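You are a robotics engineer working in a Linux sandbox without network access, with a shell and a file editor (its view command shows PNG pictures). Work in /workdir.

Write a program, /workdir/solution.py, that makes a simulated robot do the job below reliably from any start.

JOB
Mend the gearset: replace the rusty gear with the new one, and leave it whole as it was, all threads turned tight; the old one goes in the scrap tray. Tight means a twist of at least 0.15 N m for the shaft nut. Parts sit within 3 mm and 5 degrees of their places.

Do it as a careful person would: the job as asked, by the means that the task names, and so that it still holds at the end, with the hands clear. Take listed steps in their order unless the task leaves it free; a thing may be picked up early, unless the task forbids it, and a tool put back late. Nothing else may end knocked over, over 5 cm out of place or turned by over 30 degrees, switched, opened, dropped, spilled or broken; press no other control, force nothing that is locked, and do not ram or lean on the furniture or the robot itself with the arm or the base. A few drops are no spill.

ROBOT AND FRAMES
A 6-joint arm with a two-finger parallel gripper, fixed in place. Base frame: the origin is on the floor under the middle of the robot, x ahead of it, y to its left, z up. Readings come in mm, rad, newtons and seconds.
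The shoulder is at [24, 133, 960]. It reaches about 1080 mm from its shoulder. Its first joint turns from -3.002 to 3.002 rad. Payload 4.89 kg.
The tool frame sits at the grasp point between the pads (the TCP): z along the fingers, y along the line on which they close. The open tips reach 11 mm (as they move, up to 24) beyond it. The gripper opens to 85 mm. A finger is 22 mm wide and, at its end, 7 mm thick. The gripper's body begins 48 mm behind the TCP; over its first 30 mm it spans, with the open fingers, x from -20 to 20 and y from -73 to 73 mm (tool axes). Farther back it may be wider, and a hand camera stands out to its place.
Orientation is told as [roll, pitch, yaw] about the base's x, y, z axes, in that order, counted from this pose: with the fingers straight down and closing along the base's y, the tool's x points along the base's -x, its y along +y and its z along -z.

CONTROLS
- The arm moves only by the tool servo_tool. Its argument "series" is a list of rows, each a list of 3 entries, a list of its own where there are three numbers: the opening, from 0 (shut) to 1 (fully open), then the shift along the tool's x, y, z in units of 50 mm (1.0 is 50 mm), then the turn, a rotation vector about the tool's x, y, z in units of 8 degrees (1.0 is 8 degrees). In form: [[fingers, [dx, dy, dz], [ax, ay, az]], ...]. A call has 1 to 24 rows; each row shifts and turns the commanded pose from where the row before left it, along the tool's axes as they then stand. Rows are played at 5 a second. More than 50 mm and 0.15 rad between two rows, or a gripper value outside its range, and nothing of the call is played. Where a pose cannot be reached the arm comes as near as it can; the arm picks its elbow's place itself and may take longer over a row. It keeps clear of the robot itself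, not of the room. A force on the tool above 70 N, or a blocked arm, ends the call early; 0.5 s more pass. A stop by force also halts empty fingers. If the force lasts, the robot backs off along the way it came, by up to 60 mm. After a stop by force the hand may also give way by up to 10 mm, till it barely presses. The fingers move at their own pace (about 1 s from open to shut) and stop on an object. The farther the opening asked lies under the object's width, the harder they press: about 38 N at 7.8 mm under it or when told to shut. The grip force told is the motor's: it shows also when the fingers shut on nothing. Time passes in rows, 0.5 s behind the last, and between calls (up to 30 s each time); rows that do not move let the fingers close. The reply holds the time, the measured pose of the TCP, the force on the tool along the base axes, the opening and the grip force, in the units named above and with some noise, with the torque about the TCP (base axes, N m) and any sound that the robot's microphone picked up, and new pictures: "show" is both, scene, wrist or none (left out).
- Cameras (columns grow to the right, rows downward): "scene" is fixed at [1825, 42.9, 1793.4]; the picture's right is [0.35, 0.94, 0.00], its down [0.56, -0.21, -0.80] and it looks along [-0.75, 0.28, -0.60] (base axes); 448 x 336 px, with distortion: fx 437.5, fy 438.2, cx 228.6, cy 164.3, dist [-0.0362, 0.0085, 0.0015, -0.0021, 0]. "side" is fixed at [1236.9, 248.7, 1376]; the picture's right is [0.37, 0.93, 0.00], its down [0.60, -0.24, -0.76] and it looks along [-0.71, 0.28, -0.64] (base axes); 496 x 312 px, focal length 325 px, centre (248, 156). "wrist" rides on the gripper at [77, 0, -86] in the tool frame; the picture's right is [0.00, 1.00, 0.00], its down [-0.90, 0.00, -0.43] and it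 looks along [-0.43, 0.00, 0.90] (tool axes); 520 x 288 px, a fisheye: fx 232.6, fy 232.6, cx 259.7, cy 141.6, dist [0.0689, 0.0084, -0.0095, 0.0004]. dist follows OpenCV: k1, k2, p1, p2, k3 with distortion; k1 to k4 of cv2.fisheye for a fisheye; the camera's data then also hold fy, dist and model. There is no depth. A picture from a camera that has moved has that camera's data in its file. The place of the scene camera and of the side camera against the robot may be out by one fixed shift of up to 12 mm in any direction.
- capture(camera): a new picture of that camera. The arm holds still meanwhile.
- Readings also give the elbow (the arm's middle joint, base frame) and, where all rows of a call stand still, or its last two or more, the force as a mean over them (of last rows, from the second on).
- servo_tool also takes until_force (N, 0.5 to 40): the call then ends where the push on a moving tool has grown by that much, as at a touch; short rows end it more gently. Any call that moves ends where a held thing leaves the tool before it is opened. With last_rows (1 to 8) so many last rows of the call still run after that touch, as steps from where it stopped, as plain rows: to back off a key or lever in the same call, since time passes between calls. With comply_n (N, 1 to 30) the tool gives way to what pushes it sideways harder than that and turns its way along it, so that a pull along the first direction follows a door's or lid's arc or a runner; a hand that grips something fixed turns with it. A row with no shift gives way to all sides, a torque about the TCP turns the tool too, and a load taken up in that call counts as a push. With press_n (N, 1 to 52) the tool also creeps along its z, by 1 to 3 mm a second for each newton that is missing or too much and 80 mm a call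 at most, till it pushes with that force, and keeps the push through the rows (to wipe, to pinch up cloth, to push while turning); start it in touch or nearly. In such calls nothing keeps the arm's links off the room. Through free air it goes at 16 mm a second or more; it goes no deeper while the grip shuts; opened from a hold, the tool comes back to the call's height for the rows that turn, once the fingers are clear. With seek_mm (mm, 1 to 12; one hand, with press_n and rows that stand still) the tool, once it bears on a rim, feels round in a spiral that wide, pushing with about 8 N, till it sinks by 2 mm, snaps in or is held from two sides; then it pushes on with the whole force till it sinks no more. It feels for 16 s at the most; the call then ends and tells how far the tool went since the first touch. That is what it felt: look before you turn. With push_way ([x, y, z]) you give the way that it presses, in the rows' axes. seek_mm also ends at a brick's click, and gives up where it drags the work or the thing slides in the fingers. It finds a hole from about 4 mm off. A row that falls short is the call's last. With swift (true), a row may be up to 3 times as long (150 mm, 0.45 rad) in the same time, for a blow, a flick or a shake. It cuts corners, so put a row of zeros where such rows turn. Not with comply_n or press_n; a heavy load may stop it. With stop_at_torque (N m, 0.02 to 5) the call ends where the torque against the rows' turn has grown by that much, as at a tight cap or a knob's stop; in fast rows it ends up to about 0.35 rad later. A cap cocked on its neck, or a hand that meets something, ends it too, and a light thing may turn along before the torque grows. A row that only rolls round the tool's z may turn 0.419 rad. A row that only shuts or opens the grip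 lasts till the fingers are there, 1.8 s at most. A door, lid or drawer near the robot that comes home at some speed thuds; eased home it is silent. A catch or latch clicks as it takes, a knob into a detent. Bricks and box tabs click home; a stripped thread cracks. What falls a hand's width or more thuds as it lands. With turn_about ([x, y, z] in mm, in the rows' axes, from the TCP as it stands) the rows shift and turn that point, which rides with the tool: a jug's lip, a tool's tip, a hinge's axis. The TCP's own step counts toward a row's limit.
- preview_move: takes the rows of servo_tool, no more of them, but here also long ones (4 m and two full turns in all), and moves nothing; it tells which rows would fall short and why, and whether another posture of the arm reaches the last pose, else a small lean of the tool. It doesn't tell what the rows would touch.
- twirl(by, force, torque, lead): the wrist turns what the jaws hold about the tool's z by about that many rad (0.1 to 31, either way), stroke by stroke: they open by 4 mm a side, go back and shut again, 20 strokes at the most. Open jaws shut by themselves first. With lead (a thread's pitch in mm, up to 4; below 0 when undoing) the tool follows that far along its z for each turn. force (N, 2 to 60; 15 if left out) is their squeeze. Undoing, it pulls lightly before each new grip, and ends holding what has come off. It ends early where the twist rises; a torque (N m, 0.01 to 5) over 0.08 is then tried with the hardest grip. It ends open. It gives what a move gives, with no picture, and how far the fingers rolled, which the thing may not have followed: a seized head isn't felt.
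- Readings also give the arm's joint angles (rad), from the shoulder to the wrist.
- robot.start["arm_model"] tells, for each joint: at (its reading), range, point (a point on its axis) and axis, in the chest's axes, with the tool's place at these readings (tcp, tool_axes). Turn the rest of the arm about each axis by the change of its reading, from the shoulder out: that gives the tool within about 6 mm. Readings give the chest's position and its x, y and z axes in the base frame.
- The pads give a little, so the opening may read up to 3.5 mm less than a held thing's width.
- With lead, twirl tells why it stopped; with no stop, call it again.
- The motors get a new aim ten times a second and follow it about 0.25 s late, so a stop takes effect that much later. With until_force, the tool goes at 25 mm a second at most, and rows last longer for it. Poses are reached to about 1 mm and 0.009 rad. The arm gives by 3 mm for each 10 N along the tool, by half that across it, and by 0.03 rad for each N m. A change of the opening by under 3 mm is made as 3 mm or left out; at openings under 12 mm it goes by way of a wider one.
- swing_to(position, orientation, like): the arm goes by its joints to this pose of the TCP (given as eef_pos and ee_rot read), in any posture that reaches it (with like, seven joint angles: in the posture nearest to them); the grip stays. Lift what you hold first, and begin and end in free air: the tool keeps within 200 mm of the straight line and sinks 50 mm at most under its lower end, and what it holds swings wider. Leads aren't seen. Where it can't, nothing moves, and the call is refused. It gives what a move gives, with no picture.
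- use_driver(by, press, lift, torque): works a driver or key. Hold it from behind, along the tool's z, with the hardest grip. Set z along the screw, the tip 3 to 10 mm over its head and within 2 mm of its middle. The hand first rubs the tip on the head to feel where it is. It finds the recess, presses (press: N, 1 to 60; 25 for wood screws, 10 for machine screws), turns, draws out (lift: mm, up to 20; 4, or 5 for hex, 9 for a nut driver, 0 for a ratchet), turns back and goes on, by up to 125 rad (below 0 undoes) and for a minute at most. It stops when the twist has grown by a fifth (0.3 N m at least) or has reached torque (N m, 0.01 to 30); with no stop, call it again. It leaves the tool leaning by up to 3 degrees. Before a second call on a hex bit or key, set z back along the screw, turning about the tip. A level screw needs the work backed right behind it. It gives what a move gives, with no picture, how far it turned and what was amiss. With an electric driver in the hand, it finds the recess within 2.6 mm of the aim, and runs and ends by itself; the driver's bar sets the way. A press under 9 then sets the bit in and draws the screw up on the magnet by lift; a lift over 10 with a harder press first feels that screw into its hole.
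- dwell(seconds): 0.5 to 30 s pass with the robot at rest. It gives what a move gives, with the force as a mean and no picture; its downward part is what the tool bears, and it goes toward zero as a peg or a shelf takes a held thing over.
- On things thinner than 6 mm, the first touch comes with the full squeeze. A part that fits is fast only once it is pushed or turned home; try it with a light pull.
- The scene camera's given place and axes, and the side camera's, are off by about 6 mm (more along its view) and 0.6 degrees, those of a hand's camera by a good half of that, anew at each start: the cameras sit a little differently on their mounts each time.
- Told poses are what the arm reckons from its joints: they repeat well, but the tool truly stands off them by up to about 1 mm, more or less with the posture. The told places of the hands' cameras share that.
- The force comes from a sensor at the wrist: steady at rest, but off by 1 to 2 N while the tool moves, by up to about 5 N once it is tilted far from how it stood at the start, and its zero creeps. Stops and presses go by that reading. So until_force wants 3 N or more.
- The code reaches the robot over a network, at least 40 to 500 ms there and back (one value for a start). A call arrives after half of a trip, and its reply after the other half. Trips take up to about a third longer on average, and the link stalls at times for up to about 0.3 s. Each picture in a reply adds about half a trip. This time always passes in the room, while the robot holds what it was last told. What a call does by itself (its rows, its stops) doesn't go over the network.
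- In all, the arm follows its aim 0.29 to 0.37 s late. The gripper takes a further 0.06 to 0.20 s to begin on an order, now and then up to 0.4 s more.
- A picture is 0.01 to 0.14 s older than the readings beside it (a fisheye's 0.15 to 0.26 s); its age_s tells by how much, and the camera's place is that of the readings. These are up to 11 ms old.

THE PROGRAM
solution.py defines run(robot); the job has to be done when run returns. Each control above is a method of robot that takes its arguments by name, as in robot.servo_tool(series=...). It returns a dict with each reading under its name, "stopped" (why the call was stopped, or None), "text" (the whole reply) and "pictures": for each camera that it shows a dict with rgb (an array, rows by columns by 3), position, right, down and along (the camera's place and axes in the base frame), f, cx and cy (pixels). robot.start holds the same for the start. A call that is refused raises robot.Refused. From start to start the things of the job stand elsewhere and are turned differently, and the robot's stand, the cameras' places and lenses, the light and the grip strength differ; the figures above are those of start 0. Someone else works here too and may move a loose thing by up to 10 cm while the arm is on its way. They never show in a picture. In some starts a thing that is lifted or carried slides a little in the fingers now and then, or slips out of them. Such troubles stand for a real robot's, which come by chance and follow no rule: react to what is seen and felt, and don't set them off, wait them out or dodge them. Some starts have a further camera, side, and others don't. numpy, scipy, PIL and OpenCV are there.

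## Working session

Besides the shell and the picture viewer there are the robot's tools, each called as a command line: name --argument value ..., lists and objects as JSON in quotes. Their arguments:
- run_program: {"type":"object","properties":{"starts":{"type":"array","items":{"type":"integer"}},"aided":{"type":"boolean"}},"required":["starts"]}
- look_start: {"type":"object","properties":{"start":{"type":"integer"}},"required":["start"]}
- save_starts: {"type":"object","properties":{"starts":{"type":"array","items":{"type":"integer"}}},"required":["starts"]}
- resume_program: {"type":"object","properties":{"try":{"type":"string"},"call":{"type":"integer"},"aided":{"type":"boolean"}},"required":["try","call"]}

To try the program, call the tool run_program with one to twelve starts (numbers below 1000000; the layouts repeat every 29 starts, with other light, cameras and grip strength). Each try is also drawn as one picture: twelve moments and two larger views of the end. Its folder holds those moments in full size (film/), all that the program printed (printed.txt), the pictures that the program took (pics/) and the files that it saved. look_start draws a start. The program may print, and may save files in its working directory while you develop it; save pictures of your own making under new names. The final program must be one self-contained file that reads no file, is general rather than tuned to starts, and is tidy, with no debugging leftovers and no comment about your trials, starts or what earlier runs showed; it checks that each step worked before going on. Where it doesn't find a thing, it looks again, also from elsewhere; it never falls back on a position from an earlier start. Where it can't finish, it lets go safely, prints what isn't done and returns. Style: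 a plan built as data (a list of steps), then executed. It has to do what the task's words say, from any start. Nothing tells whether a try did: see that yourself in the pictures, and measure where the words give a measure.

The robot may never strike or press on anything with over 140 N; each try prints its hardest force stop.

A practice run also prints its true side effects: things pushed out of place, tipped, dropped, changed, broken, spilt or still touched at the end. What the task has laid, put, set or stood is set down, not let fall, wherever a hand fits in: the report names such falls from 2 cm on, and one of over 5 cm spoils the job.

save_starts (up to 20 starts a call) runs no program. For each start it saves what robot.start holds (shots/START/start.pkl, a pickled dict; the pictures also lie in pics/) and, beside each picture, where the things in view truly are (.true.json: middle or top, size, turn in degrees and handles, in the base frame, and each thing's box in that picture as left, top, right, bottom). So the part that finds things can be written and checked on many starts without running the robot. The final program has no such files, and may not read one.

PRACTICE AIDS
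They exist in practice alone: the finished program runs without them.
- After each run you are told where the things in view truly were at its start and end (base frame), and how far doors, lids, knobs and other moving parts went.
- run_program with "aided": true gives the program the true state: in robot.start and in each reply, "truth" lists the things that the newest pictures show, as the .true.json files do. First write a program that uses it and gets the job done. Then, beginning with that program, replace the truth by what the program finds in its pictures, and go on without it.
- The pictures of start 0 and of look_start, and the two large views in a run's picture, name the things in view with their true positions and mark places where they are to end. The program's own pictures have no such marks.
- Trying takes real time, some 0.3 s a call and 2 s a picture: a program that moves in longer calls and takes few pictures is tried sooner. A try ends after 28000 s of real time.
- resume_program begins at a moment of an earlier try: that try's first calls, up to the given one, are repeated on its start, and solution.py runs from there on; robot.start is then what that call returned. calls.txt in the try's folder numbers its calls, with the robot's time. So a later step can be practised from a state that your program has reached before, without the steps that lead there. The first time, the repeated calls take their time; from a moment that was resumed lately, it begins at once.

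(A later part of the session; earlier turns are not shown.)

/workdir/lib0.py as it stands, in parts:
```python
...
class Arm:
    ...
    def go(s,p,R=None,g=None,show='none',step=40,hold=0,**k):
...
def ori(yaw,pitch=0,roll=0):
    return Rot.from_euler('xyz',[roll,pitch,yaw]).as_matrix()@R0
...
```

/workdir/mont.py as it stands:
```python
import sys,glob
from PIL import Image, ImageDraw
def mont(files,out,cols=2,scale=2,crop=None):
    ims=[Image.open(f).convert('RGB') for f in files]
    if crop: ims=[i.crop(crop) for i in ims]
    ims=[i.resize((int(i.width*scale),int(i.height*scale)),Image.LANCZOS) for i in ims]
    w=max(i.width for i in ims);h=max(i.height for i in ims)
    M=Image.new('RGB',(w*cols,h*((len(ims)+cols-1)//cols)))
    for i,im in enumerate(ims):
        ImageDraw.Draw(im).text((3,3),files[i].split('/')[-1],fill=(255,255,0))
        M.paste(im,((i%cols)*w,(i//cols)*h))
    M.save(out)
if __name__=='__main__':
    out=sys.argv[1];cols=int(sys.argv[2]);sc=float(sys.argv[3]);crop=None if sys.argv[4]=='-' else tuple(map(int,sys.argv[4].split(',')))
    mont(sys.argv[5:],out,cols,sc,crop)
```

```bash
cd /workdir; cut -c1-220 $(ls -d runs/* | tail -1)/printed.txt | grep -B1 -A1 -E "gap|true" | grep -v '^--' | head -70
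```

```text
go [515.0, 490.0, 853.1] | t 550.7 [514.5, 490.3, 853.2] [0.002, 0.0, 0.004] F [0.55, 0.57, -2.14] T [-0.07, 0.1, 0.01] op 56.3 33.9 
      true new gear [514.0, 490.0, 832.0] 82.0 0
go [515.0, 490.0, 770.1] | t 553.7 [515.1, 489.9, 817.7] [0.002, 0.0, 0.004] F [1.6, 0.4, -1.5] T [-0.13, 0.13, 0.01] op 56.3 33.6 stopped in row 12: the force on the tool changed by as much as was asked; the commanded p
   gap 44.58000000000004
grip 71 | t 555.4 [514.3, 490.4, 817.6] [0.002, 0.0, 0.004] F [1.1, 0.66, 0.08] T [-0.14, 0.13, 0.0] op 70.7 0.2 
go [515.0, 490.0, 880.0] | t 556.7 [514.3, 490.3, 880.0] [0.002, 0.0, 0.004] F [0.7, 0.6, -0.1] T [-0.11, 0.12, 0.0] op 70.7 0.1 
      true new gear [515.0, 490.0, 797.0] 82.0 0
go [620.0, 305.0, 880.0] | t 558.9 [620.4, 305.2, 880.7] [0.002, 0.0, 0.004] F [0.5, 1.1, -0.1] T [-0.17, 0.09, -0.01] op 56.0 0.0 
go [515.0, 490.0, 849.9] | t 569.5 [514.9, 489.8, 850.2] [0.002, 0.0, 0.004] F [0.71, 0.72, 0.34] T [-0.11, 0.09, 0.02] op 33.9 0.0 
      true ball bearing [630.0, 370.0, 726.0] -4.0 0
      true ball bearing [690.0, 369.0, 726.0] 0.0 0
go [515.0, 490.0, 782.9] | t 571.7 [515.2, 489.9, 828.1] [0.002, 0.0, 0.004] F [1.0, 0.4, 1.3] T [-0.07, 0.15, 0.03] op 33.9 0.0 stopped in row 8: the force on the tool changed by as much as was asked; the commanded pose
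   gap 42.200000000000045
grip 56 | t 573.4 [515.2, 489.9, 828.1] [0.002, 0.0, 0.004] F [0.71, 0.53, 0.53] T [-0.11, 0.12, 0.02] op 56.0 0.1 
go [515.0, 490.0, 880.0] | t 574.8 [514.6, 490.1, 879.8] [0.002, 0.0, 0.004] F [0.7, 0.7, -0.2] T [-0.1, 0.11, 0.01] op 56.0 0.0 
      true ball bearing [630.0, 370.0, 726.0] -4.0 0
      true ball bearing [690.0, 369.0, 726.0] 0.0 0
go [460.5, 305.0, 880.0] | t 576.7 [460.4, 304.8, 880.6] [0.002, 0.0, 0.004] F [0.6, 0.9, 0.2] T [-0.14, 0.11, 0.02] op 56.0 0.1 
go [515.0, 490.0, 849.7] | t 586.9 [515.1, 489.5, 849.7] [0.002, 0.0, 0.004] F [1.08, 0.61, 0.46] T [-0.1, 0.2, 0.02] op 34.7 0.1 
      true small black gear [515.0, 490.0, 781.0] 0.0 0
go [515.0, 490.0, 794.7] | t 589.2 [515.4, 489.6, 828.1] [0.002, 0.002, 0.004] F [0.9, 0.7, 0.9] T [-0.1, 0.13, 0.03] op 35.2 0.1 stopped in row 8: the force on the tool changed by as much as was asked; the commanded pos
   gap 30.37692307692305
grip 57 | t 590.9 [515.4, 489.6, 828.1] [0.0, 0.0, 0.004] F [0.81, 0.82, 0.41] T [-0.12, 0.12, 0.02] op 57.3 0.1 
go [515.0, 490.0, 880.0] | t 592.2 [514.4, 490.1, 879.9] [0.002, 0.0, 0.004] F [1.1, 0.9, -0.3] T [-0.13, 0.16, 0.0] op 57.3 0.0 
      true small black gear [515.0, 490.0, 781.0] 0.0 0
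go [540.0, 305.0, 880.0] | t 594.2 [540.5, 304.7, 880.2] [0.002, 0.0, 0.004] F [0.8, 0.9, 0.2] T [-0.14, 0.15, 0.01] op 69.1 0.0 
go [565.0, 490.0, 847.6] | t 603.8 [565.5, 489.1, 847.4] [-0.007, -0.001, 0.004] F [0.73, 0.57, 0.51] T [-0.1, 0.11, 0.01] op 46.7 0.0 
      true large black gear [563.0, 307.0, 728.0] 0.0 0
go [565.0, 490.0, 792.6] | t 607.4 [565.7, 489.6, 792.8] [-0.007, 0.0, 0.004] F [0.7, 0.5, 0.4] T [-0.08, 0.1, -0.01] op 46.7 0.0 
   gap -2.800000000000068
grip 69 | t 609.1 [565.6, 489.6, 792.8] [-0.007, 0.0, 0.004] F [0.75, 0.42, 0.4] T [-0.09, 0.14, -0.01] op 69.6 0.1 
go [565.0, 490.0, 880.0] | t 610.6 [564.6, 491.1, 880.1] [-0.007, -0.001, 0.005] F [1.0, 0.7, -0.5] T [-0.13, 0.14, 0.01] op 69.6 0.0 
      true large black gear [563.0, 307.0, 728.0] 0.0 0
go [630.0, 370.0, 880.0] | t 612.4 [631.2, 370.2, 880.3] [-0.005, 0.0, 0.004] F [0.2, 0.7, 0.1] T [-0.12, 0.04, 0.02] op 48.8 0.0 
go [515.0, 490.0, 850.7] | t 622.8 [515.1, 490.2, 850.8] [-0.007, -0.002, 0.005] F [0.69, 0.58, -0.34] T [-0.1, 0.06, 0.02] op 34.7 27.5 
      true ball bearing [515.0, 490.0, 831.0] -4.0 0
      true ball bearing [690.0, 369.0, 726.0] 0.0 0
go [515.0, 490.0, 811.7] | t 624.8 [515.6, 490.6, 830.9] [-0.007, -0.002, 0.005] F [0.7, 0.8, 0.3] T [-0.11, 0.07, 0.0] op 34.7 27.5 stopped in row 7: the force on the tool changed by as much as was asked; the commanded 
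   gap 16.212499999999977
grip 49 | t 626.4 [515.5, 489.5, 830.8] [-0.007, -0.002, 0.005] F [0.64, 0.56, 0.16] T [-0.1, 0.11, 0.01] op 49.3 0.0 
go [515.0, 490.0, 880.0] | t 627.7 [514.0, 489.5, 879.8] [-0.007, -0.002, 0.005] F [1.1, 0.6, -0.3] T [-0.09, 0.17, 0.01] op 49.3 0.1 
      true ball bearing [515.0, 491.0, 811.0] -4.0 0
      true ball bearing [690.0, 369.0, 726.0] 0.0 0
go [690.0, 369.5, 880.0] | t 629.9 [691.4, 370.1, 881.2] [-0.005, -0.002, 0.005] F [0.6, 0.7, 0.0] T [-0.11, 0.1, 0.01] op 49.3 0.0 
go [565.0, 490.0, 850.7] | t 640.4 [564.8, 489.6, 850.5] [-0.005, -0.007, 0.005] F [0.63, 0.71, 0.26] T [-0.13, 0.09, 0.01] op 27.2 0.1 
      true ball bearing [515.0, 491.0, 811.0] -4.0 0
      true ball bearing [691.0, 360.0, 726.0] -4.0 0
go [565.0, 490.0, 811.7] | t 643.2 [564.8, 489.3, 811.3] [-0.005, -0.007, 0.005] F [0.1, 1.0, 0.7] T [-0.15, 0.03, 0.01] op 27.2 0.1 
   gap -3.3875000000000455
grip 49 | t 644.9 [564.8, 489.3, 811.3] [-0.005, -0.007, 0.005] F [0.27, 0.95, 0.67] T [-0.15, 0.06, 0.01] op 49.3 0.1 
go [565.0, 490.0, 880.0] | t 646.2 [564.7, 490.9, 880.2] [-0.004, -0.007, 0.005] F [0.6, 0.7, 0.3] T [-0.1, 0.11, 0.01] op 49.3 0.1 
      true ball bearing [515.0, 491.0, 811.0] -4.0 0
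      true ball bearing [691.0, 360.0, 726.0] -4.0 0
go [570.0, 370.0, 880.0] | t 647.8 [570.4, 370.0, 881.0] [-0.004, -0.007, 0.005] F [0.6, 1.1, -0.1] T [-0.15, 0.1, 0.0] op 36.0 0.0 
go [540.0, 490.0, 851.7] | t 657.8 [540.2, 489.8, 852.1] [-0.004, -0.007, 0.005] F [0.73, 0.65, -0.79] T [-0.06, 0.13, 0.01] op 22.1 37.0 
      true bridge plate [540.0, 490.0, 830.0] 0.0 0
go [540.0, 490.0, 824.7] | t 659.4 [540.5, 489.6, 843.6] [-0.003, -0.005, 0.005] F [0.4, 0.6, 1.2] T [-0.1, 0.12, 0.02] op 22.1 37.2 stopped in row 5: the force on the tool changed by as much as was asked; the commanded 
   gap 15.85714285714289
grip 36 | t 661.1 [540.5, 489.6, 843.6] [-0.003, -0.005, 0.005] F [0.73, 0.64, 0.54] T [-0.14, 0.13, 0.01] op 36.5 0.0 
go [540.0, 490.0, 880.0] | t 662.2 [539.3, 490.1, 880.1] [-0.003, -0.007, 0.005] F [0.3, 0.6, -0.2] T [-0.11, 0.05, 0.0] op 36.5 0.1 
      true bridge plate [541.0, 490.0, 819.0] -1.0 17
go [460.0, 370.0, 880.0] | t 664.0 [460.8, 369.6, 880.1] [-0.003, -0.007, 0.005] F [0.9, 1.1, 0.1] T [-0.16, 0.15, 0.02] op 36.5 0.1 
go [515.0, 490.0, 856.0] | t 674.4 [515.3, 489.6, 856.1] [-0.004, -0.005, 0.005] F [0.67, 0.66, 0.89] T [-0.1, 0.13, 0.01] op 19.5 37.8 
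      true shaft nut [515.0, 490.0, 833.0] 175.0 1
      true shaft nut [501.0, 370.0, 726.0] 177.0 0
go [515.0, 490.0, 840.0] | t 675.7 [515.2, 489.5, 855.3] [-0.004, -0.005, 0.005] F [0.5, 0.9, 0.9] T [-0.11, 0.11, 0.01] op 19.5 37.3 stopped in row 4: the force on the tool changed by as much as was asked; the commanded
      true shaft nut [515.0, 490.0, 833.0] 175.0 1
      true shaft nut [501.0, 370.0, 726.0] 177.0 0
twirl | t 707.4 [509.0, 492.4, 857.5] [-0.012, -0.007, 1.052] F [1.0, 0.2, 0.4] T [-0.05, 0.14, 0.01] op 0.0 30.7 the grip shut on nothing
    >> ['heard: thud', 'fingers rolled: 5.236', 'strokes: 3', 'stopped: the grip shut on nothing']
```

```bash
cd /workdir; tail -2 runs/007_start0/calls.txt; grep -n "^103 " runs/007_start0/calls.txt
```

```text
139 599.9 s servo_tool
140 603.2 s servo_tool
103:103 535.5 s servo_tool
```

resume_program --try "007_start0" --call 140 --aided true

```text
start 0: the program ran to its end; ended at 930 s after 85 calls; force stops 0; side effects: none; picture: runs/009_start0/film.png
truly, at the start (base frame, mm): small silver gear middle [565.0, 490.0, 753.0], turned 0.0 degrees; new gear middle [301.0, 440.0, 728.0], turned 82.0 degrees; brass synchro ring middle [515.0, 490.0, 767.0], turned 0.0 degrees; large black gear middle [565.0, 490.0, 781.0], turned 0.0 degrees; small black gear middle [515.0, 490.0, 781.0], turned 0.0 degrees; ball bearing middle [515.0, 490.0, 795.0], turned 0.0 degrees; ball bearing middle [565.0, 490.0, 795.0], turned 0.0 degrees; bridge plate middle [540.0, 490.0, 805.0], turned 0.0 degrees; shaft nut middle [515.0, 490.0, 816.0], turned 0.0 degrees; shaft nut middle [565.0, 490.0, 816.0], turned 0.0 degrees; rusty gear middle [515.0, 490.0, 753.0], turned 0.0 degrees; scrap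 top [833.0, 472.0, 724.0], turned -38.0 degrees
truly, at the end (base frame, mm): small silver gear middle [565.0, 490.0, 753.0], turned 0.0 degrees; new gear middle [515.0, 490.0, 753.0], turned 82.0 degrees; gear spacer middle [565.0, 490.0, 767.0], turned 0.0 degrees; brass synchro ring middle [515.0, 490.0, 767.0], turned 0.0 degrees; large black gear middle [565.0, 490.0, 781.0], turned 0.0 degrees; small black gear middle [515.0, 490.0, 781.0], turned 0.0 degrees; ball bearing middle [515.0, 490.0, 795.0], turned -4.0 degrees; ball bearing middle [565.0, 490.0, 795.0], turned 0.0 degrees; bridge plate middle [539.0, 489.0, 805.0], turned 0.0 degrees; shaft nut middle [515.0, 490.0, 816.0], turned -114.0 degrees; shaft nut middle [501.0, 370.0, 726.0], turned 177.0 degrees; rusty gear middle [699.0, 306.0, 728.0], turned 0.0 degrees; scrap top [833.0, 472.0, 724.0], turned -38.0 degrees; gearset leaflet middle [620.0, 790.0, 853.0], turned 11.0 degrees; scrap tray middle [833.0, 472.0, 735.0], turned -38.0 degrees
03, 0.06, 0.0] op 36.5 0.0 
go [540.0, 490.0, 880.0] | t 739.6 [539.5, 489.9, 880.0] [0.0, 0.0, 0.0] F [0.8, 0.3, 0.2] T [-0.07, 0.14, -0.01] op 36.5 0.0 
      true bridge plate [539.0, 490.0, 808.0] 0.0 0
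go [460.0, 370.0, 880.0] | t 741.3 [460.4, 370.2, 880.5] [0.0, 0.0, 0.0] F [0.6, 0.9, 0.1] T [-0.14, 0.1, 0.0] op 36.5 0.0 
go [460.0, 370.0, 765.0] | t 742.9 [460.3, 369.9, 765.1] [-0.002, 0.002, 0.0] F [0.6, 0.3, 0.5] T [-0.05, 0.1, 0.01] op 36.5 0.0 
go [460.0, 370.0, 749.0] | t 744.6 [460.4, 369.9, 749.3] [0.0, 0.002, 0.0] F [0.5, 0.2, 0.4] T [-0.04, 0.08, 0.03] op 36.5 0.0 
grip 11 | t 746.5 [460.4, 369.9, 749.2] [0.0, 0.002, 0.0] F [0.35, 0.18, 0.38] T [-0.02, 0.05, 0.03] op 19.5 37.8 
go [460.0, 370.0, 880.0] | t 748.2 [459.5, 370.3, 879.9] [-0.002, 0.002, 0.0] F [0.4, 0.7, -0.3] T [-0.12, 0.07, 0.0] op 19.5 38.0 
go [515.0, 490.0, 880.0] | t 750.0 [514.8, 490.0, 879.6] [0.0, 0.002, 0.0] F [0.5, 0.1, -0.2] T [-0.01, 0.08, 0.01] op 19.5 38.2 
go [515.0, 490.0, 856.0] | t 751.7 [515.1, 489.9, 856.1] [-0.002, 0.002, 0.0] F [0.72, 0.58, 0.23] T [-0.1, 0.12, 0.0] op 19.5 37.5 
      true shaft nut [515.0, 490.0, 833.0] 175.0 0
      true shaft nut [501.0, 370.0, 726.0] 177.0 0
go [515.0, 490.0, 840.0] | t 753.6 [515.4, 489.8, 848.1] [-0.002, 0.002, 0.0] F [0.3, 0.1, 0.3] T [-0.04, 0.09, -0.01] op 19.5 37.8 stopped in row 6: the force on the tool changed by as much as was asked; the commanded pose now lies on the row's line, as far along as the tool got
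      true shaft nut [515.0, 490.0, 825.0] 175.0 0
      true shaft nut [501.0, 370.0, 726.0] 177.0 0
twirl | t 783.9 [514.4, 489.7, 846.4] [-0.005, 0.008, 0.007] F [0.56, 0.58, 0.35] T [-0.09, 0.12, 0.03] op 29.1 0.0 
    >> ['fingers rolled: 6.283', 'strokes: 4']
      true shaft nut [515.0, 490.0, 824.0] 176.0 0
      true shaft nut [501.0, 370.0, 726.0] 177.0 0
twirl | t 850.2 [514.8, 489.4, 842.4] [-0.019, -0.005, -2.086] F [0.84, 0.84, 0.18] T [-0.13, 0.12, 0.02] op 29.1 0.0 
    >> ['fingers rolled: 17.802', 'strokes: 7']
      true shaft nut [515.0, 490.0, 819.0] -127.0 0
      true shaft nut [501.0, 370.0, 726.0] 177.0 0
twirl | t 930.0 [514.3, 489.9, 839.0] [0.002, 0.021, 0.302] F [0.92, 0.72, 0.4] T [-0.14, 0.14, 0.0] op 29.1 0.0 the twist at the wrist rose to the torque asked for
    >> ['fingers rolled: 12.933', 'strokes: 8', 'stopped: the twist at the wrist rose to the torque asked for']
      true shaft nut [515.0, 490.0, 816.0] -114.0 0
      true shaft nut [501.0, 370.0, 726.0] 177.0 0
```

```bash
cd /workdir; cut -c1-160 $(ls -d runs/* | tail -1)/printed.txt | grep -B1 -E "gap" | grep -v '^--' | head -70
```

```text
go [515.0, 490.0, 770.1] | t 624.9 [514.9, 490.2, 773.0] [-0.004, 0.002, 0.0] F [-0.5, 0.1, 2.8] T [-0.11, 0.11, 0.02] op 56.3 33.5 
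   gap -0.12000000000000455
go [515.0, 490.0, 782.9] | t 645.5 [515.3, 489.8, 786.0] [-0.002, 0.0, 0.0] F [-0.2, -0.1, 3.9] T [-0.04, 0.07, 0.0] op 42.9 37.9 
   gap 0.10000000000002274
go [515.0, 490.0, 794.7] | t 663.9 [515.5, 490.7, 812.5] [-0.002, 0.002, 0.0] F [1.0, 0.8, 1.4] T [-0.04, 0.11, -0.01] op 34.7 0.6 stopped in row 12: the force 
   gap 14.776923076923026
go [565.0, 490.0, 792.6] | t 683.9 [564.8, 489.8, 796.2] [-0.002, 0.001, 0.0] F [0.5, 0.8, -2.0] T [-0.08, 0.14, 0.0] op 54.7 36.9 stopped in row 14: the force 
   gap 0.6000000000000227
go [515.0, 490.0, 811.7] | t 701.7 [514.8, 490.0, 817.3] [-0.002, 0.0, 0.0] F [1.0, 0.7, -1.5] T [-0.02, 0.06, 0.02] op 34.7 36.8 stopped in row 10: the force o
   gap 2.6124999999999545
go [565.0, 490.0, 811.7] | t 719.9 [565.2, 489.7, 822.2] [0.0, 0.0, 0.0] F [2.0, 1.4, -2.7] T [0.0, 0.07, 0.0] op 34.7 26.1 stopped in row 10: the force on the 
   gap 7.5125000000000455
go [540.0, 490.0, 824.7] | t 736.5 [539.6, 489.9, 829.9] [-0.002, 0.002, 0.0] F [0.7, 0.3, 0.9] T [-0.05, 0.13, 0.0] op 22.1 37.3 stopped in row 7: the force on
   gap 2.157142857142844
```

```bash
cd /workdir; cut -c1-330 runs/009_start0/printed.txt | sed -n 27,92p | sed 's/the commanded pose now.*//' 
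```

```text
grip 56 | t 647.2 [515.1, 489.8, 784.1] [-0.002, 0.0, 0.0] F [0.6, 0.54, 1.36] T [-0.08, 0.1, 0.02] op 56.0 0.1 
go [515.0, 490.0, 880.0] | t 648.7 [514.9, 489.7, 877.9] [-0.002, 0.0, 0.0] F [0.7, 0.7, -0.1] T [-0.11, 0.12, 0.0] op 56.0 0.0 
      true brass synchro ring [515.0, 490.0, 767.0] 0.0 0
      true ball bearing [630.0, 370.0, 726.0] -4.0 0
      true ball bearing [690.0, 369.0, 726.0] 0.0 0
go [460.5, 305.0, 880.0] | t 650.7 [460.7, 305.0, 880.9] [-0.002, 0.0, 0.0] F [0.3, 0.7, 0.4] T [-0.12, 0.05, 0.01] op 56.0 0.1 
go [460.5, 305.0, 759.7] | t 652.2 [460.1, 304.9, 758.7] [-0.002, 0.002, 0.0] F [1.0, 0.7, 0.5] T [-0.12, 0.15, 0.02] op 56.0 0.1 
go [460.5, 305.0, 744.7] | t 653.8 [460.1, 304.9, 745.2] [-0.002, 0.0, 0.0] F [0.9, 0.7, 0.5] T [-0.1, 0.15, 0.02] op 56.0 0.1 
grip 35 | t 655.5 [460.1, 304.9, 745.2] [-0.002, 0.0, 0.0] F [1.0, 0.6, 0.57] T [-0.07, 0.15, 0.01] op 34.7 0.0 
go [460.5, 305.0, 880.0] | t 657.2 [460.8, 305.0, 880.2] [-0.002, 0.0, 0.0] F [1.0, 0.7, 0.0] T [-0.11, 0.15, 0.0] op 34.7 0.0 
go [515.0, 490.0, 880.0] | t 659.1 [514.7, 489.9, 879.4] [-0.004, 0.002, 0.0] F [0.6, 0.3, 0.4] T [-0.05, 0.09, 0.0] op 34.7 0.1 
go [515.0, 490.0, 849.7] | t 660.9 [515.1, 489.8, 849.9] [-0.002, 0.002, 0.0] F [0.86, 0.72, 0.41] T [-0.11, 0.11, 0.02] op 34.7 0.0 
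      true small black gear [515.0, 490.0, 781.0] 0.0 0
go [515.0, 490.0, 794.7] | t 663.9 [515.5, 490.7, 812.5] [-0.002, 0.002, 0.0] F [1.0, 0.8, 1.4] T [-0.04, 0.11, -0.01] op 34.7 0.6 stopped in row 12: the force on the tool changed by as much as was asked; 
   gap 14.776923076923026
grip 57 | t 665.7 [515.0, 489.5, 812.2] [-0.002, 0.002, 0.0] F [0.87, 0.62, 0.56] T [-0.13, 0.16, 0.0] op 56.8 0.2 
go [515.0, 490.0, 880.0] | t 667.0 [515.0, 489.5, 879.6] [-0.002, 0.002, 0.0] F [0.8, 0.8, -0.4] T [-0.11, 0.12, 0.0] op 56.8 0.1 
      true small black gear [515.0, 490.0, 781.0] 0.0 0
go [540.0, 305.0, 880.0] | t 669.0 [539.6, 305.2, 880.5] [0.0, 0.0, 0.0] F [0.7, 1.0, 0.1] T [-0.16, 0.11, 0.02] op 68.8 0.0 
go [540.0, 305.0, 757.6] | t 670.5 [540.4, 304.6, 757.5] [-0.002, 0.001, 0.0] F [0.7, 0.6, 0.5] T [-0.1, 0.13, 0.01] op 68.8 0.1 
go [540.0, 305.0, 742.6] | t 672.0 [539.5, 304.9, 743.0] [-0.002, 0.001, 0.0] F [0.5, 0.8, 0.4] T [-0.13, 0.09, 0.02] op 68.8 0.0 
grip 47 | t 674.4 [539.5, 304.9, 743.1] [-0.002, 0.001, 0.0] F [0.68, 0.74, 0.58] T [-0.09, 0.07, 0.02] op 54.7 36.5 
go [540.0, 305.0, 880.0] | t 676.1 [539.9, 304.6, 880.0] [-0.002, 0.001, 0.0] F [0.5, 0.2, -2.8] T [-0.05, 0.09, -0.01] op 54.7 37.4 
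go [565.0, 490.0, 880.0] | t 678.1 [564.8, 490.4, 878.9] [-0.002, 0.001, 0.0] F [0.9, 0.0, -2.1] T [-0.02, 0.15, 0.01] op 54.7 37.3 
go [565.0, 490.0, 847.6] | t 679.8 [565.4, 490.3, 847.8] [-0.002, 0.001, 0.0] F [0.83, 0.38, -2.24] T [-0.06, 0.15, 0.01] op 54.7 37.0 
      true large black gear [566.0, 490.0, 833.0] 0.0 0
go [565.0, 490.0, 792.6] | t 683.9 [564.8, 489.8, 796.2] [-0.002, 0.001, 0.0] F [0.5, 0.8, -2.0] T [-0.08, 0.14, 0.0] op 54.7 36.9 stopped in row 14: the force on the tool changed by as much as was asked; 
   gap 0.6000000000000227
grip 69 | t 685.4 [564.8, 489.8, 796.1] [-0.002, 0.001, 0.0] F [0.73, 0.52, 0.22] T [-0.07, 0.13, 0.01] op 69.6 0.2 
go [565.0, 490.0, 880.0] | t 686.8 [565.8, 490.5, 880.5] [-0.002, 0.0, 0.0] F [0.9, 0.6, -0.2] T [-0.09, 0.14, 0.0] op 69.6 0.1 
      true large black gear [565.0, 490.0, 781.0] 0.0 0
go [630.0, 370.0, 880.0] | t 688.5 [630.0, 370.0, 879.6] [-0.002, 0.001, 0.0] F [0.1, 1.2, 0.4] T [-0.18, 0.04, 0.0] op 49.6 0.0 
go [630.0, 370.0, 760.7] | t 690.0 [630.1, 369.8, 760.5] [-0.002, 0.0, 0.0] F [0.6, 0.4, 0.5] T [-0.09, 0.11, 0.02] op 49.6 0.1 
go [630.0, 370.0, 745.7] | t 691.6 [629.8, 369.9, 746.1] [-0.002, 0.0, 0.0] F [0.3, 0.4, 0.6] T [-0.06, 0.05, 0.01] op 49.6 0.1 
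grip 27 | t 693.5 [629.8, 369.9, 746.1] [-0.002, 0.0, 0.0] F [0.39, 0.41, 0.63] T [-0.08, 0.07, 0.02] op 34.7 36.5 
go [630.0, 370.0, 880.0] | t 695.2 [630.1, 369.4, 880.1] [-0.002, 0.001, 0.0] F [0.7, 0.8, -0.6] T [-0.12, 0.13, -0.01] op 34.7 36.4 
go [515.0, 490.0, 880.0] | t 697.2 [514.8, 490.4, 879.6] [-0.002, 0.001, 0.0] F [0.8, 0.3, -0.4] T [-0.04, 0.13, 0.01] op 34.7 36.4 
go [515.0, 490.0, 850.7] | t 698.9 [515.1, 490.2, 851.1] [-0.002, 0.001, 0.0] F [0.7, 0.42, -0.32] T [-0.07, 0.12, 0.01] op 34.7 36.7 
      true ball bearing [515.0, 490.0, 831.0] -4.0 0
      true ball bearing [690.0, 369.0, 726.0] 0.0 0
go [515.0, 490.0, 811.7] | t 701.7 [514.8, 490.0, 817.3] [-0.002, 0.0, 0.0] F [1.0, 0.7, -1.5] T [-0.02, 0.06, 0.02] op 34.7 36.8 stopped in row 10: the force on the tool changed by as much as was asked; 
   gap 2.6124999999999545
grip 49 | t 703.4 [514.8, 490.1, 818.3] [-0.002, 0.0, 0.0] F [0.84, 0.71, -0.14] T [-0.11, 0.16, 0.02] op 48.8 0.1 
go [515.0, 490.0, 880.0] | t 704.8 [514.9, 489.8, 881.7] [-0.002, 0.0, 0.0] F [0.6, 0.4, -0.3] T [-0.08, 0.11, -0.01] op 48.8 0.0 
      true ball bearing [515.0, 490.0, 797.0] -4.0 0
      true ball bearing [690.0, 369.0, 726.0] 0.0 0
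go [690.0, 369.5, 880.0] | t 706.9 [689.7, 369.7, 879.9] [-0.002, 0.001, 0.0] F [0.3, 0.7, 0.1] T [-0.11, 0.06, 0.0] op 48.8 0.1 
go [690.0, 369.5, 760.7] | t 708.5 [690.3, 369.2, 760.2] [-0.002, 0.0, 0.0] F [0.8, 0.4, 0.0] T [-0.07, 0.13, 0.01] op 48.8 0.0 
go [690.0, 369.5, 745.7] | t 710.1 [690.1, 369.1, 751.2] [-0.004, 0.0, 0.0] F [1.1, 0.1, 1.3] T [-0.09, 0.13, 0.03] op 48.8 0.3 stopped in row 4: the force on the tool changed by as much as was asked; 
grip 27 | t 712.0 [690.1, 369.1, 751.3] [-0.004, 0.0, 0.0] F [0.6, 0.12, 0.51] T [-0.08, 0.08, 0.01] op 34.7 26.0 
go [690.0, 369.5, 880.0] | t 713.7 [689.8, 369.5, 880.1] [-0.004, 0.0, 0.0] F [0.7, 0.2, -0.9] T [-0.03, 0.12, -0.01] op 34.7 25.9 
go [565.0, 490.0, 880.0] | t 715.7 [565.3, 490.1, 880.0] [-0.004, 0.002, 0.0] F [0.7, 0.2, -0.6] T [-0.05, 0.1, 0.01] op 34.7 26.7 
go [565.0, 490.0, 850.7] | t 717.4 [564.9, 490.5, 850.5] [-0.004, 0.0, 0.0] F [0.6, 0.19, -0.1] T [-0.01, 0.08, 0.0] op 34.7 26.5 
      true ball bearing [515.0, 490.0, 797.0] -4.0 0
      true ball bearing [565.0, 490.0, 825.0] 0.0 0
go [565.0, 490.0, 811.7] | t 719.9 [565.2, 489.7, 822.2] [0.0, 0.0, 0.0] F [2.0, 1.4, -2.7] T [0.0, 0.07, 0.0] op 34.7 26.1 stopped in row 10: the force on the tool changed by as much as was asked; 
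   gap 7.5125000000000455
grip 49 | t 721.5 [565.0, 489.7, 823.9] [-0.002, 0.0, 0.0] F [0.85, 0.63, -0.38] T [-0.09, 0.12, 0.0] op 49.3 0.1 
go [565.0, 490.0, 880.0] | t 722.8 [564.8, 489.9, 881.5] [0.0, 0.0, 0.0] F [0.6, 0.5, -0.5] T [-0.07, 0.12, 0.0] op 49.3 0.0 
      true ball bearing [515.0, 490.0, 797.0] -4.0 0
      true ball bearing [565.0, 490.0, 797.0] 0.0 0
go [570.0, 370.0, 880.0] | t 724.3 [569.9, 369.7, 880.6] [0.0, -0.002, 0.0] F [0.9, 0.8, 0.0] T [-0.12, 0.17, -0.01] op 36.0 0.1 
go [570.0, 370.0, 761.7] | t 725.9 [568.9, 369.4, 761.1] [0.0, 0.0, 0.0] F [0.5, 1.0, 0.4] T [-0.15, 0.1, 0.02] op 36.0 0.0 
go [570.0, 370.0, 746.7] | t 727.4 [570.6, 370.9, 746.9] [0.0, 0.0, 0.0] F [0.8, 0.9, 0.4] T [-0.14, 0.14, 0.02] op 36.0 0.0 
grip 14 | t 729.3 [570.5, 370.8, 746.7] [-0.002, 0.0, 0.0] F [0.63, 0.51, 0.71] T [-0.12, 0.11, 0.01] op 22.1 37.1 
go [570.0, 370.0, 880.0] | t 731.0 [570.1, 370.4, 880.1] [-0.002, 0.0, 0.0] F [0.8, 0.6, -1.5] T [-0.09, 0.11, -0.01] op 22.1 37.8 
```

```bash
cd /workdir; cut -c1-200 runs/009_start0/printed.txt | sed -n 1,27p | sed 's/the commanded pose now.*//'; ls runs/009_start0/pics | head -20;  python3 mont.py v/a.png 3 1.2 - $(ls runs/009_start0/pics/*wrist.png | head -6)
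```

```text
go [600.0, 340.0, 880.0] | t 607.0 [600.0, 340.3, 879.8] [-0.004, 0.0, 0.0] F [0.9, 0.8, 0.3] T [-0.13, 0.12, 0.02] op 85.1 0.0 
go [301.0, 440.0, 880.0] | t 609.6 [300.3, 439.3, 880.2] [-0.004, 0.0, 0.0] F [1.3, 0.4, 0.2] T [-0.04, 0.2, 0.0] op 71.2 0.1 
go [301.0, 440.0, 763.1] | t 611.1 [300.9, 439.8, 762.6] [-0.004, 0.002, 0.0] F [0.8, 0.2, 0.1] T [-0.04, 0.11, 0.0] op 71.2 0.0 
go [301.0, 440.0, 748.1] | t 612.6 [300.8, 439.7, 748.1] [-0.004, 0.002, 0.0] F [1.0, 0.6, 0.5] T [-0.11, 0.16, 0.02] op 71.2 0.1 
grip 49 | t 614.3 [300.7, 439.7, 748.2] [-0.002, 0.0, 0.0] F [0.79, 0.51, 0.76] T [-0.03, 0.13, 0.03] op 56.3 33.4 
go [301.0, 440.0, 880.0] | t 616.1 [301.1, 440.2, 880.4] [-0.004, 0.002, 0.0] F [0.8, 0.1, -2.6] T [-0.03, 0.12, -0.01] op 56.3 33.2 
go [515.0, 490.0, 880.0] | t 618.2 [515.2, 490.1, 879.2] [-0.002, 0.0, 0.0] F [0.2, 0.4, -2.9] T [-0.08, 0.04, 0.0] op 56.3 33.8 
go [515.0, 490.0, 853.1] | t 619.9 [515.3, 489.7, 853.0] [-0.002, 0.0, 0.0] F [0.95, 0.52, -2.34] T [-0.09, 0.17, 0.01] op 56.3 33.8 
      true new gear [515.0, 490.0, 833.0] 82.0 0
go [515.0, 490.0, 770.1] | t 624.9 [514.9, 490.2, 773.0] [-0.004, 0.002, 0.0] F [-0.5, 0.1, 2.8] T [-0.11, 0.11, 0.02] op 56.3 33.5 
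   gap -0.12000000000000455
grip 71 | t 626.6 [514.9, 490.1, 771.6] [-0.004, 0.0, 0.0] F [0.61, 0.62, 1.49] T [-0.12, 0.14, 0.01] op 71.2 0.0 
go [515.0, 490.0, 880.0] | t 628.1 [514.6, 489.8, 878.1] [-0.002, 0.0, 0.0] F [0.5, 0.4, -0.4] T [-0.06, 0.08, -0.01] op 71.2 0.1 
      true new gear [515.0, 490.0, 753.0] 82.0 0
go [620.0, 305.0, 880.0] | t 630.3 [620.5, 304.9, 880.3] [-0.002, 0.0, 0.0] F [0.3, 0.9, 0.1] T [-0.14, 0.06, 0.01] op 56.0 0.2 
go [620.0, 305.0, 759.9] | t 631.8 [619.6, 305.0, 759.6] [-0.004, 0.002, 0.0] F [0.7, 0.5, 0.5] T [-0.09, 0.11, 0.02] op 56.0 0.1 
go [620.0, 305.0, 744.9] | t 633.4 [619.6, 304.8, 745.0] [-0.004, 0.0, 0.0] F [0.3, 0.6, 0.4] T [-0.08, 0.05, 0.02] op 56.0 0.0 
grip 34 | t 635.7 [619.5, 304.9, 745.1] [-0.002, 0.0, 0.0] F [0.35, 0.66, 0.52] T [-0.12, 0.07, 0.01] op 42.9 37.3 
go [620.0, 305.0, 880.0] | t 637.5 [620.3, 304.6, 880.4] [-0.002, 0.0, 0.0] F [0.7, 0.7, -2.4] T [-0.1, 0.12, 0.0] op 42.9 37.3 
go [515.0, 490.0, 880.0] | t 639.6 [514.9, 490.6, 879.0] [-0.002, 0.002, 0.0] F [0.8, 0.1, -2.2] T [-0.03, 0.13, 0.02] op 42.9 37.0 
go [515.0, 490.0, 849.9] | t 641.3 [514.8, 489.9, 849.9] [-0.002, 0.002, 0.0] F [0.59, 0.85, -2.15] T [-0.13, 0.1, 0.02] op 42.9 36.9 
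      true brass synchro ring [515.0, 490.0, 831.0] 0.0 0
      true ball bearing [630.0, 370.0, 726.0] -4.0 0
      true ball bearing [690.0, 369.0, 726.0] 0.0 0
go [515.0, 490.0, 782.9] | t 645.5 [515.3, 489.8, 786.0] [-0.002, 0.0, 0.0] F [-0.2, -0.1, 3.9] T [-0.04, 0.07, 0.0] op 42.9 37.9 
   gap 0.10000000000002274
grip 56 | t 647.2 [515.1, 489.8, 784.1] [-0.002, 0.0, 0.0] F [0.6, 0.54, 1.36] T [-0.08, 0.1, 0.02] op 56.0 0.1 
161_scene.json
161_scene.png
161_wrist.json
161_wrist.png
169_wrist.json
169_wrist.png
172_wrist.json
172_wrist.png
180_wrist.json
180_wrist.png
183_wrist.json
183_wrist.png
190_wrist.json
190_wrist.png
193_wrist.json
193_wrist.png
201_wrist.json
201_wrist.png
204_wrist.json
204_wrist.png
```

View /workdir/v/a.png

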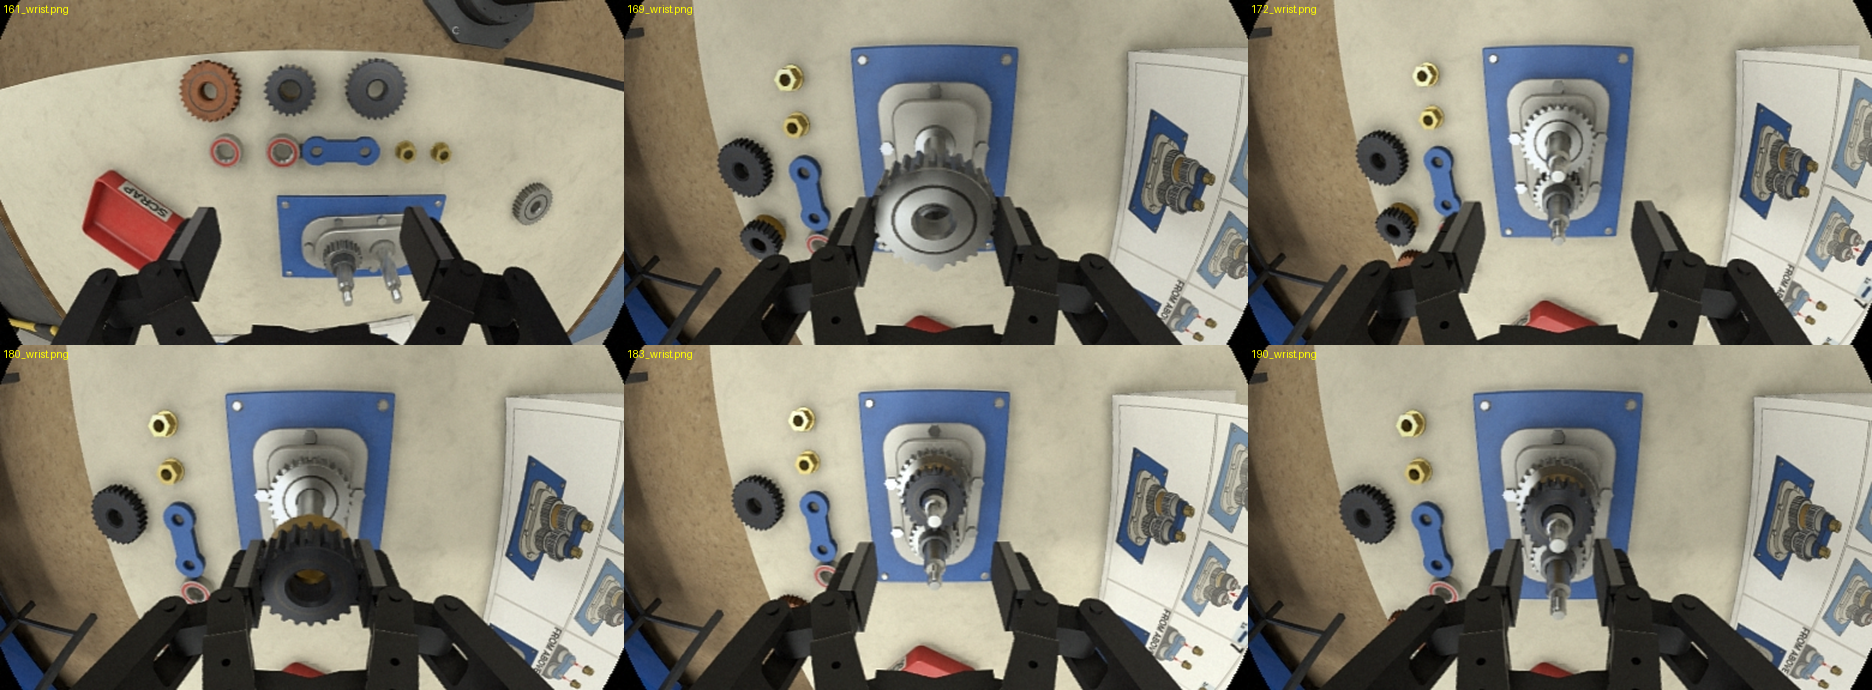

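```bash
cd /workdir; cat lib0.py > solution.py; cat >> solution.py <<'E'
def run(robot):
  try:
    a=Arm(robot); a.out.append(('start',robot.start))
    T={t['name']:t for t in robot.start['truth']}
    b=T['bridge plate']; yaw=np.radians(b['yaw']); G=np.array([*b['centre'][:2],0.]); Rg=Rot.from_euler('z',yaw).as_matrix()
    def shot(cam,y,show='wrist'):
        R=ori(yaw+y); p=G+Rg@np.array(cam)-R@np.array([77,0,-86.])
        return a.go(p,R,show=show,hold=2)
    a.go([a.p[0],a.p[1],max(a.p[2],1040)])
    shot([0,-170,1126],np.pi/2,'both')
    shot([0,-30,1126],np.pi/2)
    shot([0,-45,960],np.pi/2)
    shot([-35,0,940],0)
    shot([-80,0,960],0)
    shot([0,45,960],-np.pi/2)
    shot([-77,0,1000],0,'none')
    for r in [x[1] for x in a.out]:
        T.update({t['name']:t for t in r.get('truth',[])})
    g=Rg.T@(np.array(T['new gear']['centre'])-G)
    shot([g[0]-30,g[1],1000 if g[1]>60 else 948],0)
    shot([-77,0,1000],0,'none')
    g=Rg.T@(np.array(T['scrap']['top'])-G)
    shot([g[0]-77,g[1],1000],0)
  finally:
    pickle.dump(a.out,open('out.pkl','wb'))
E
```

```text
(no output)
```

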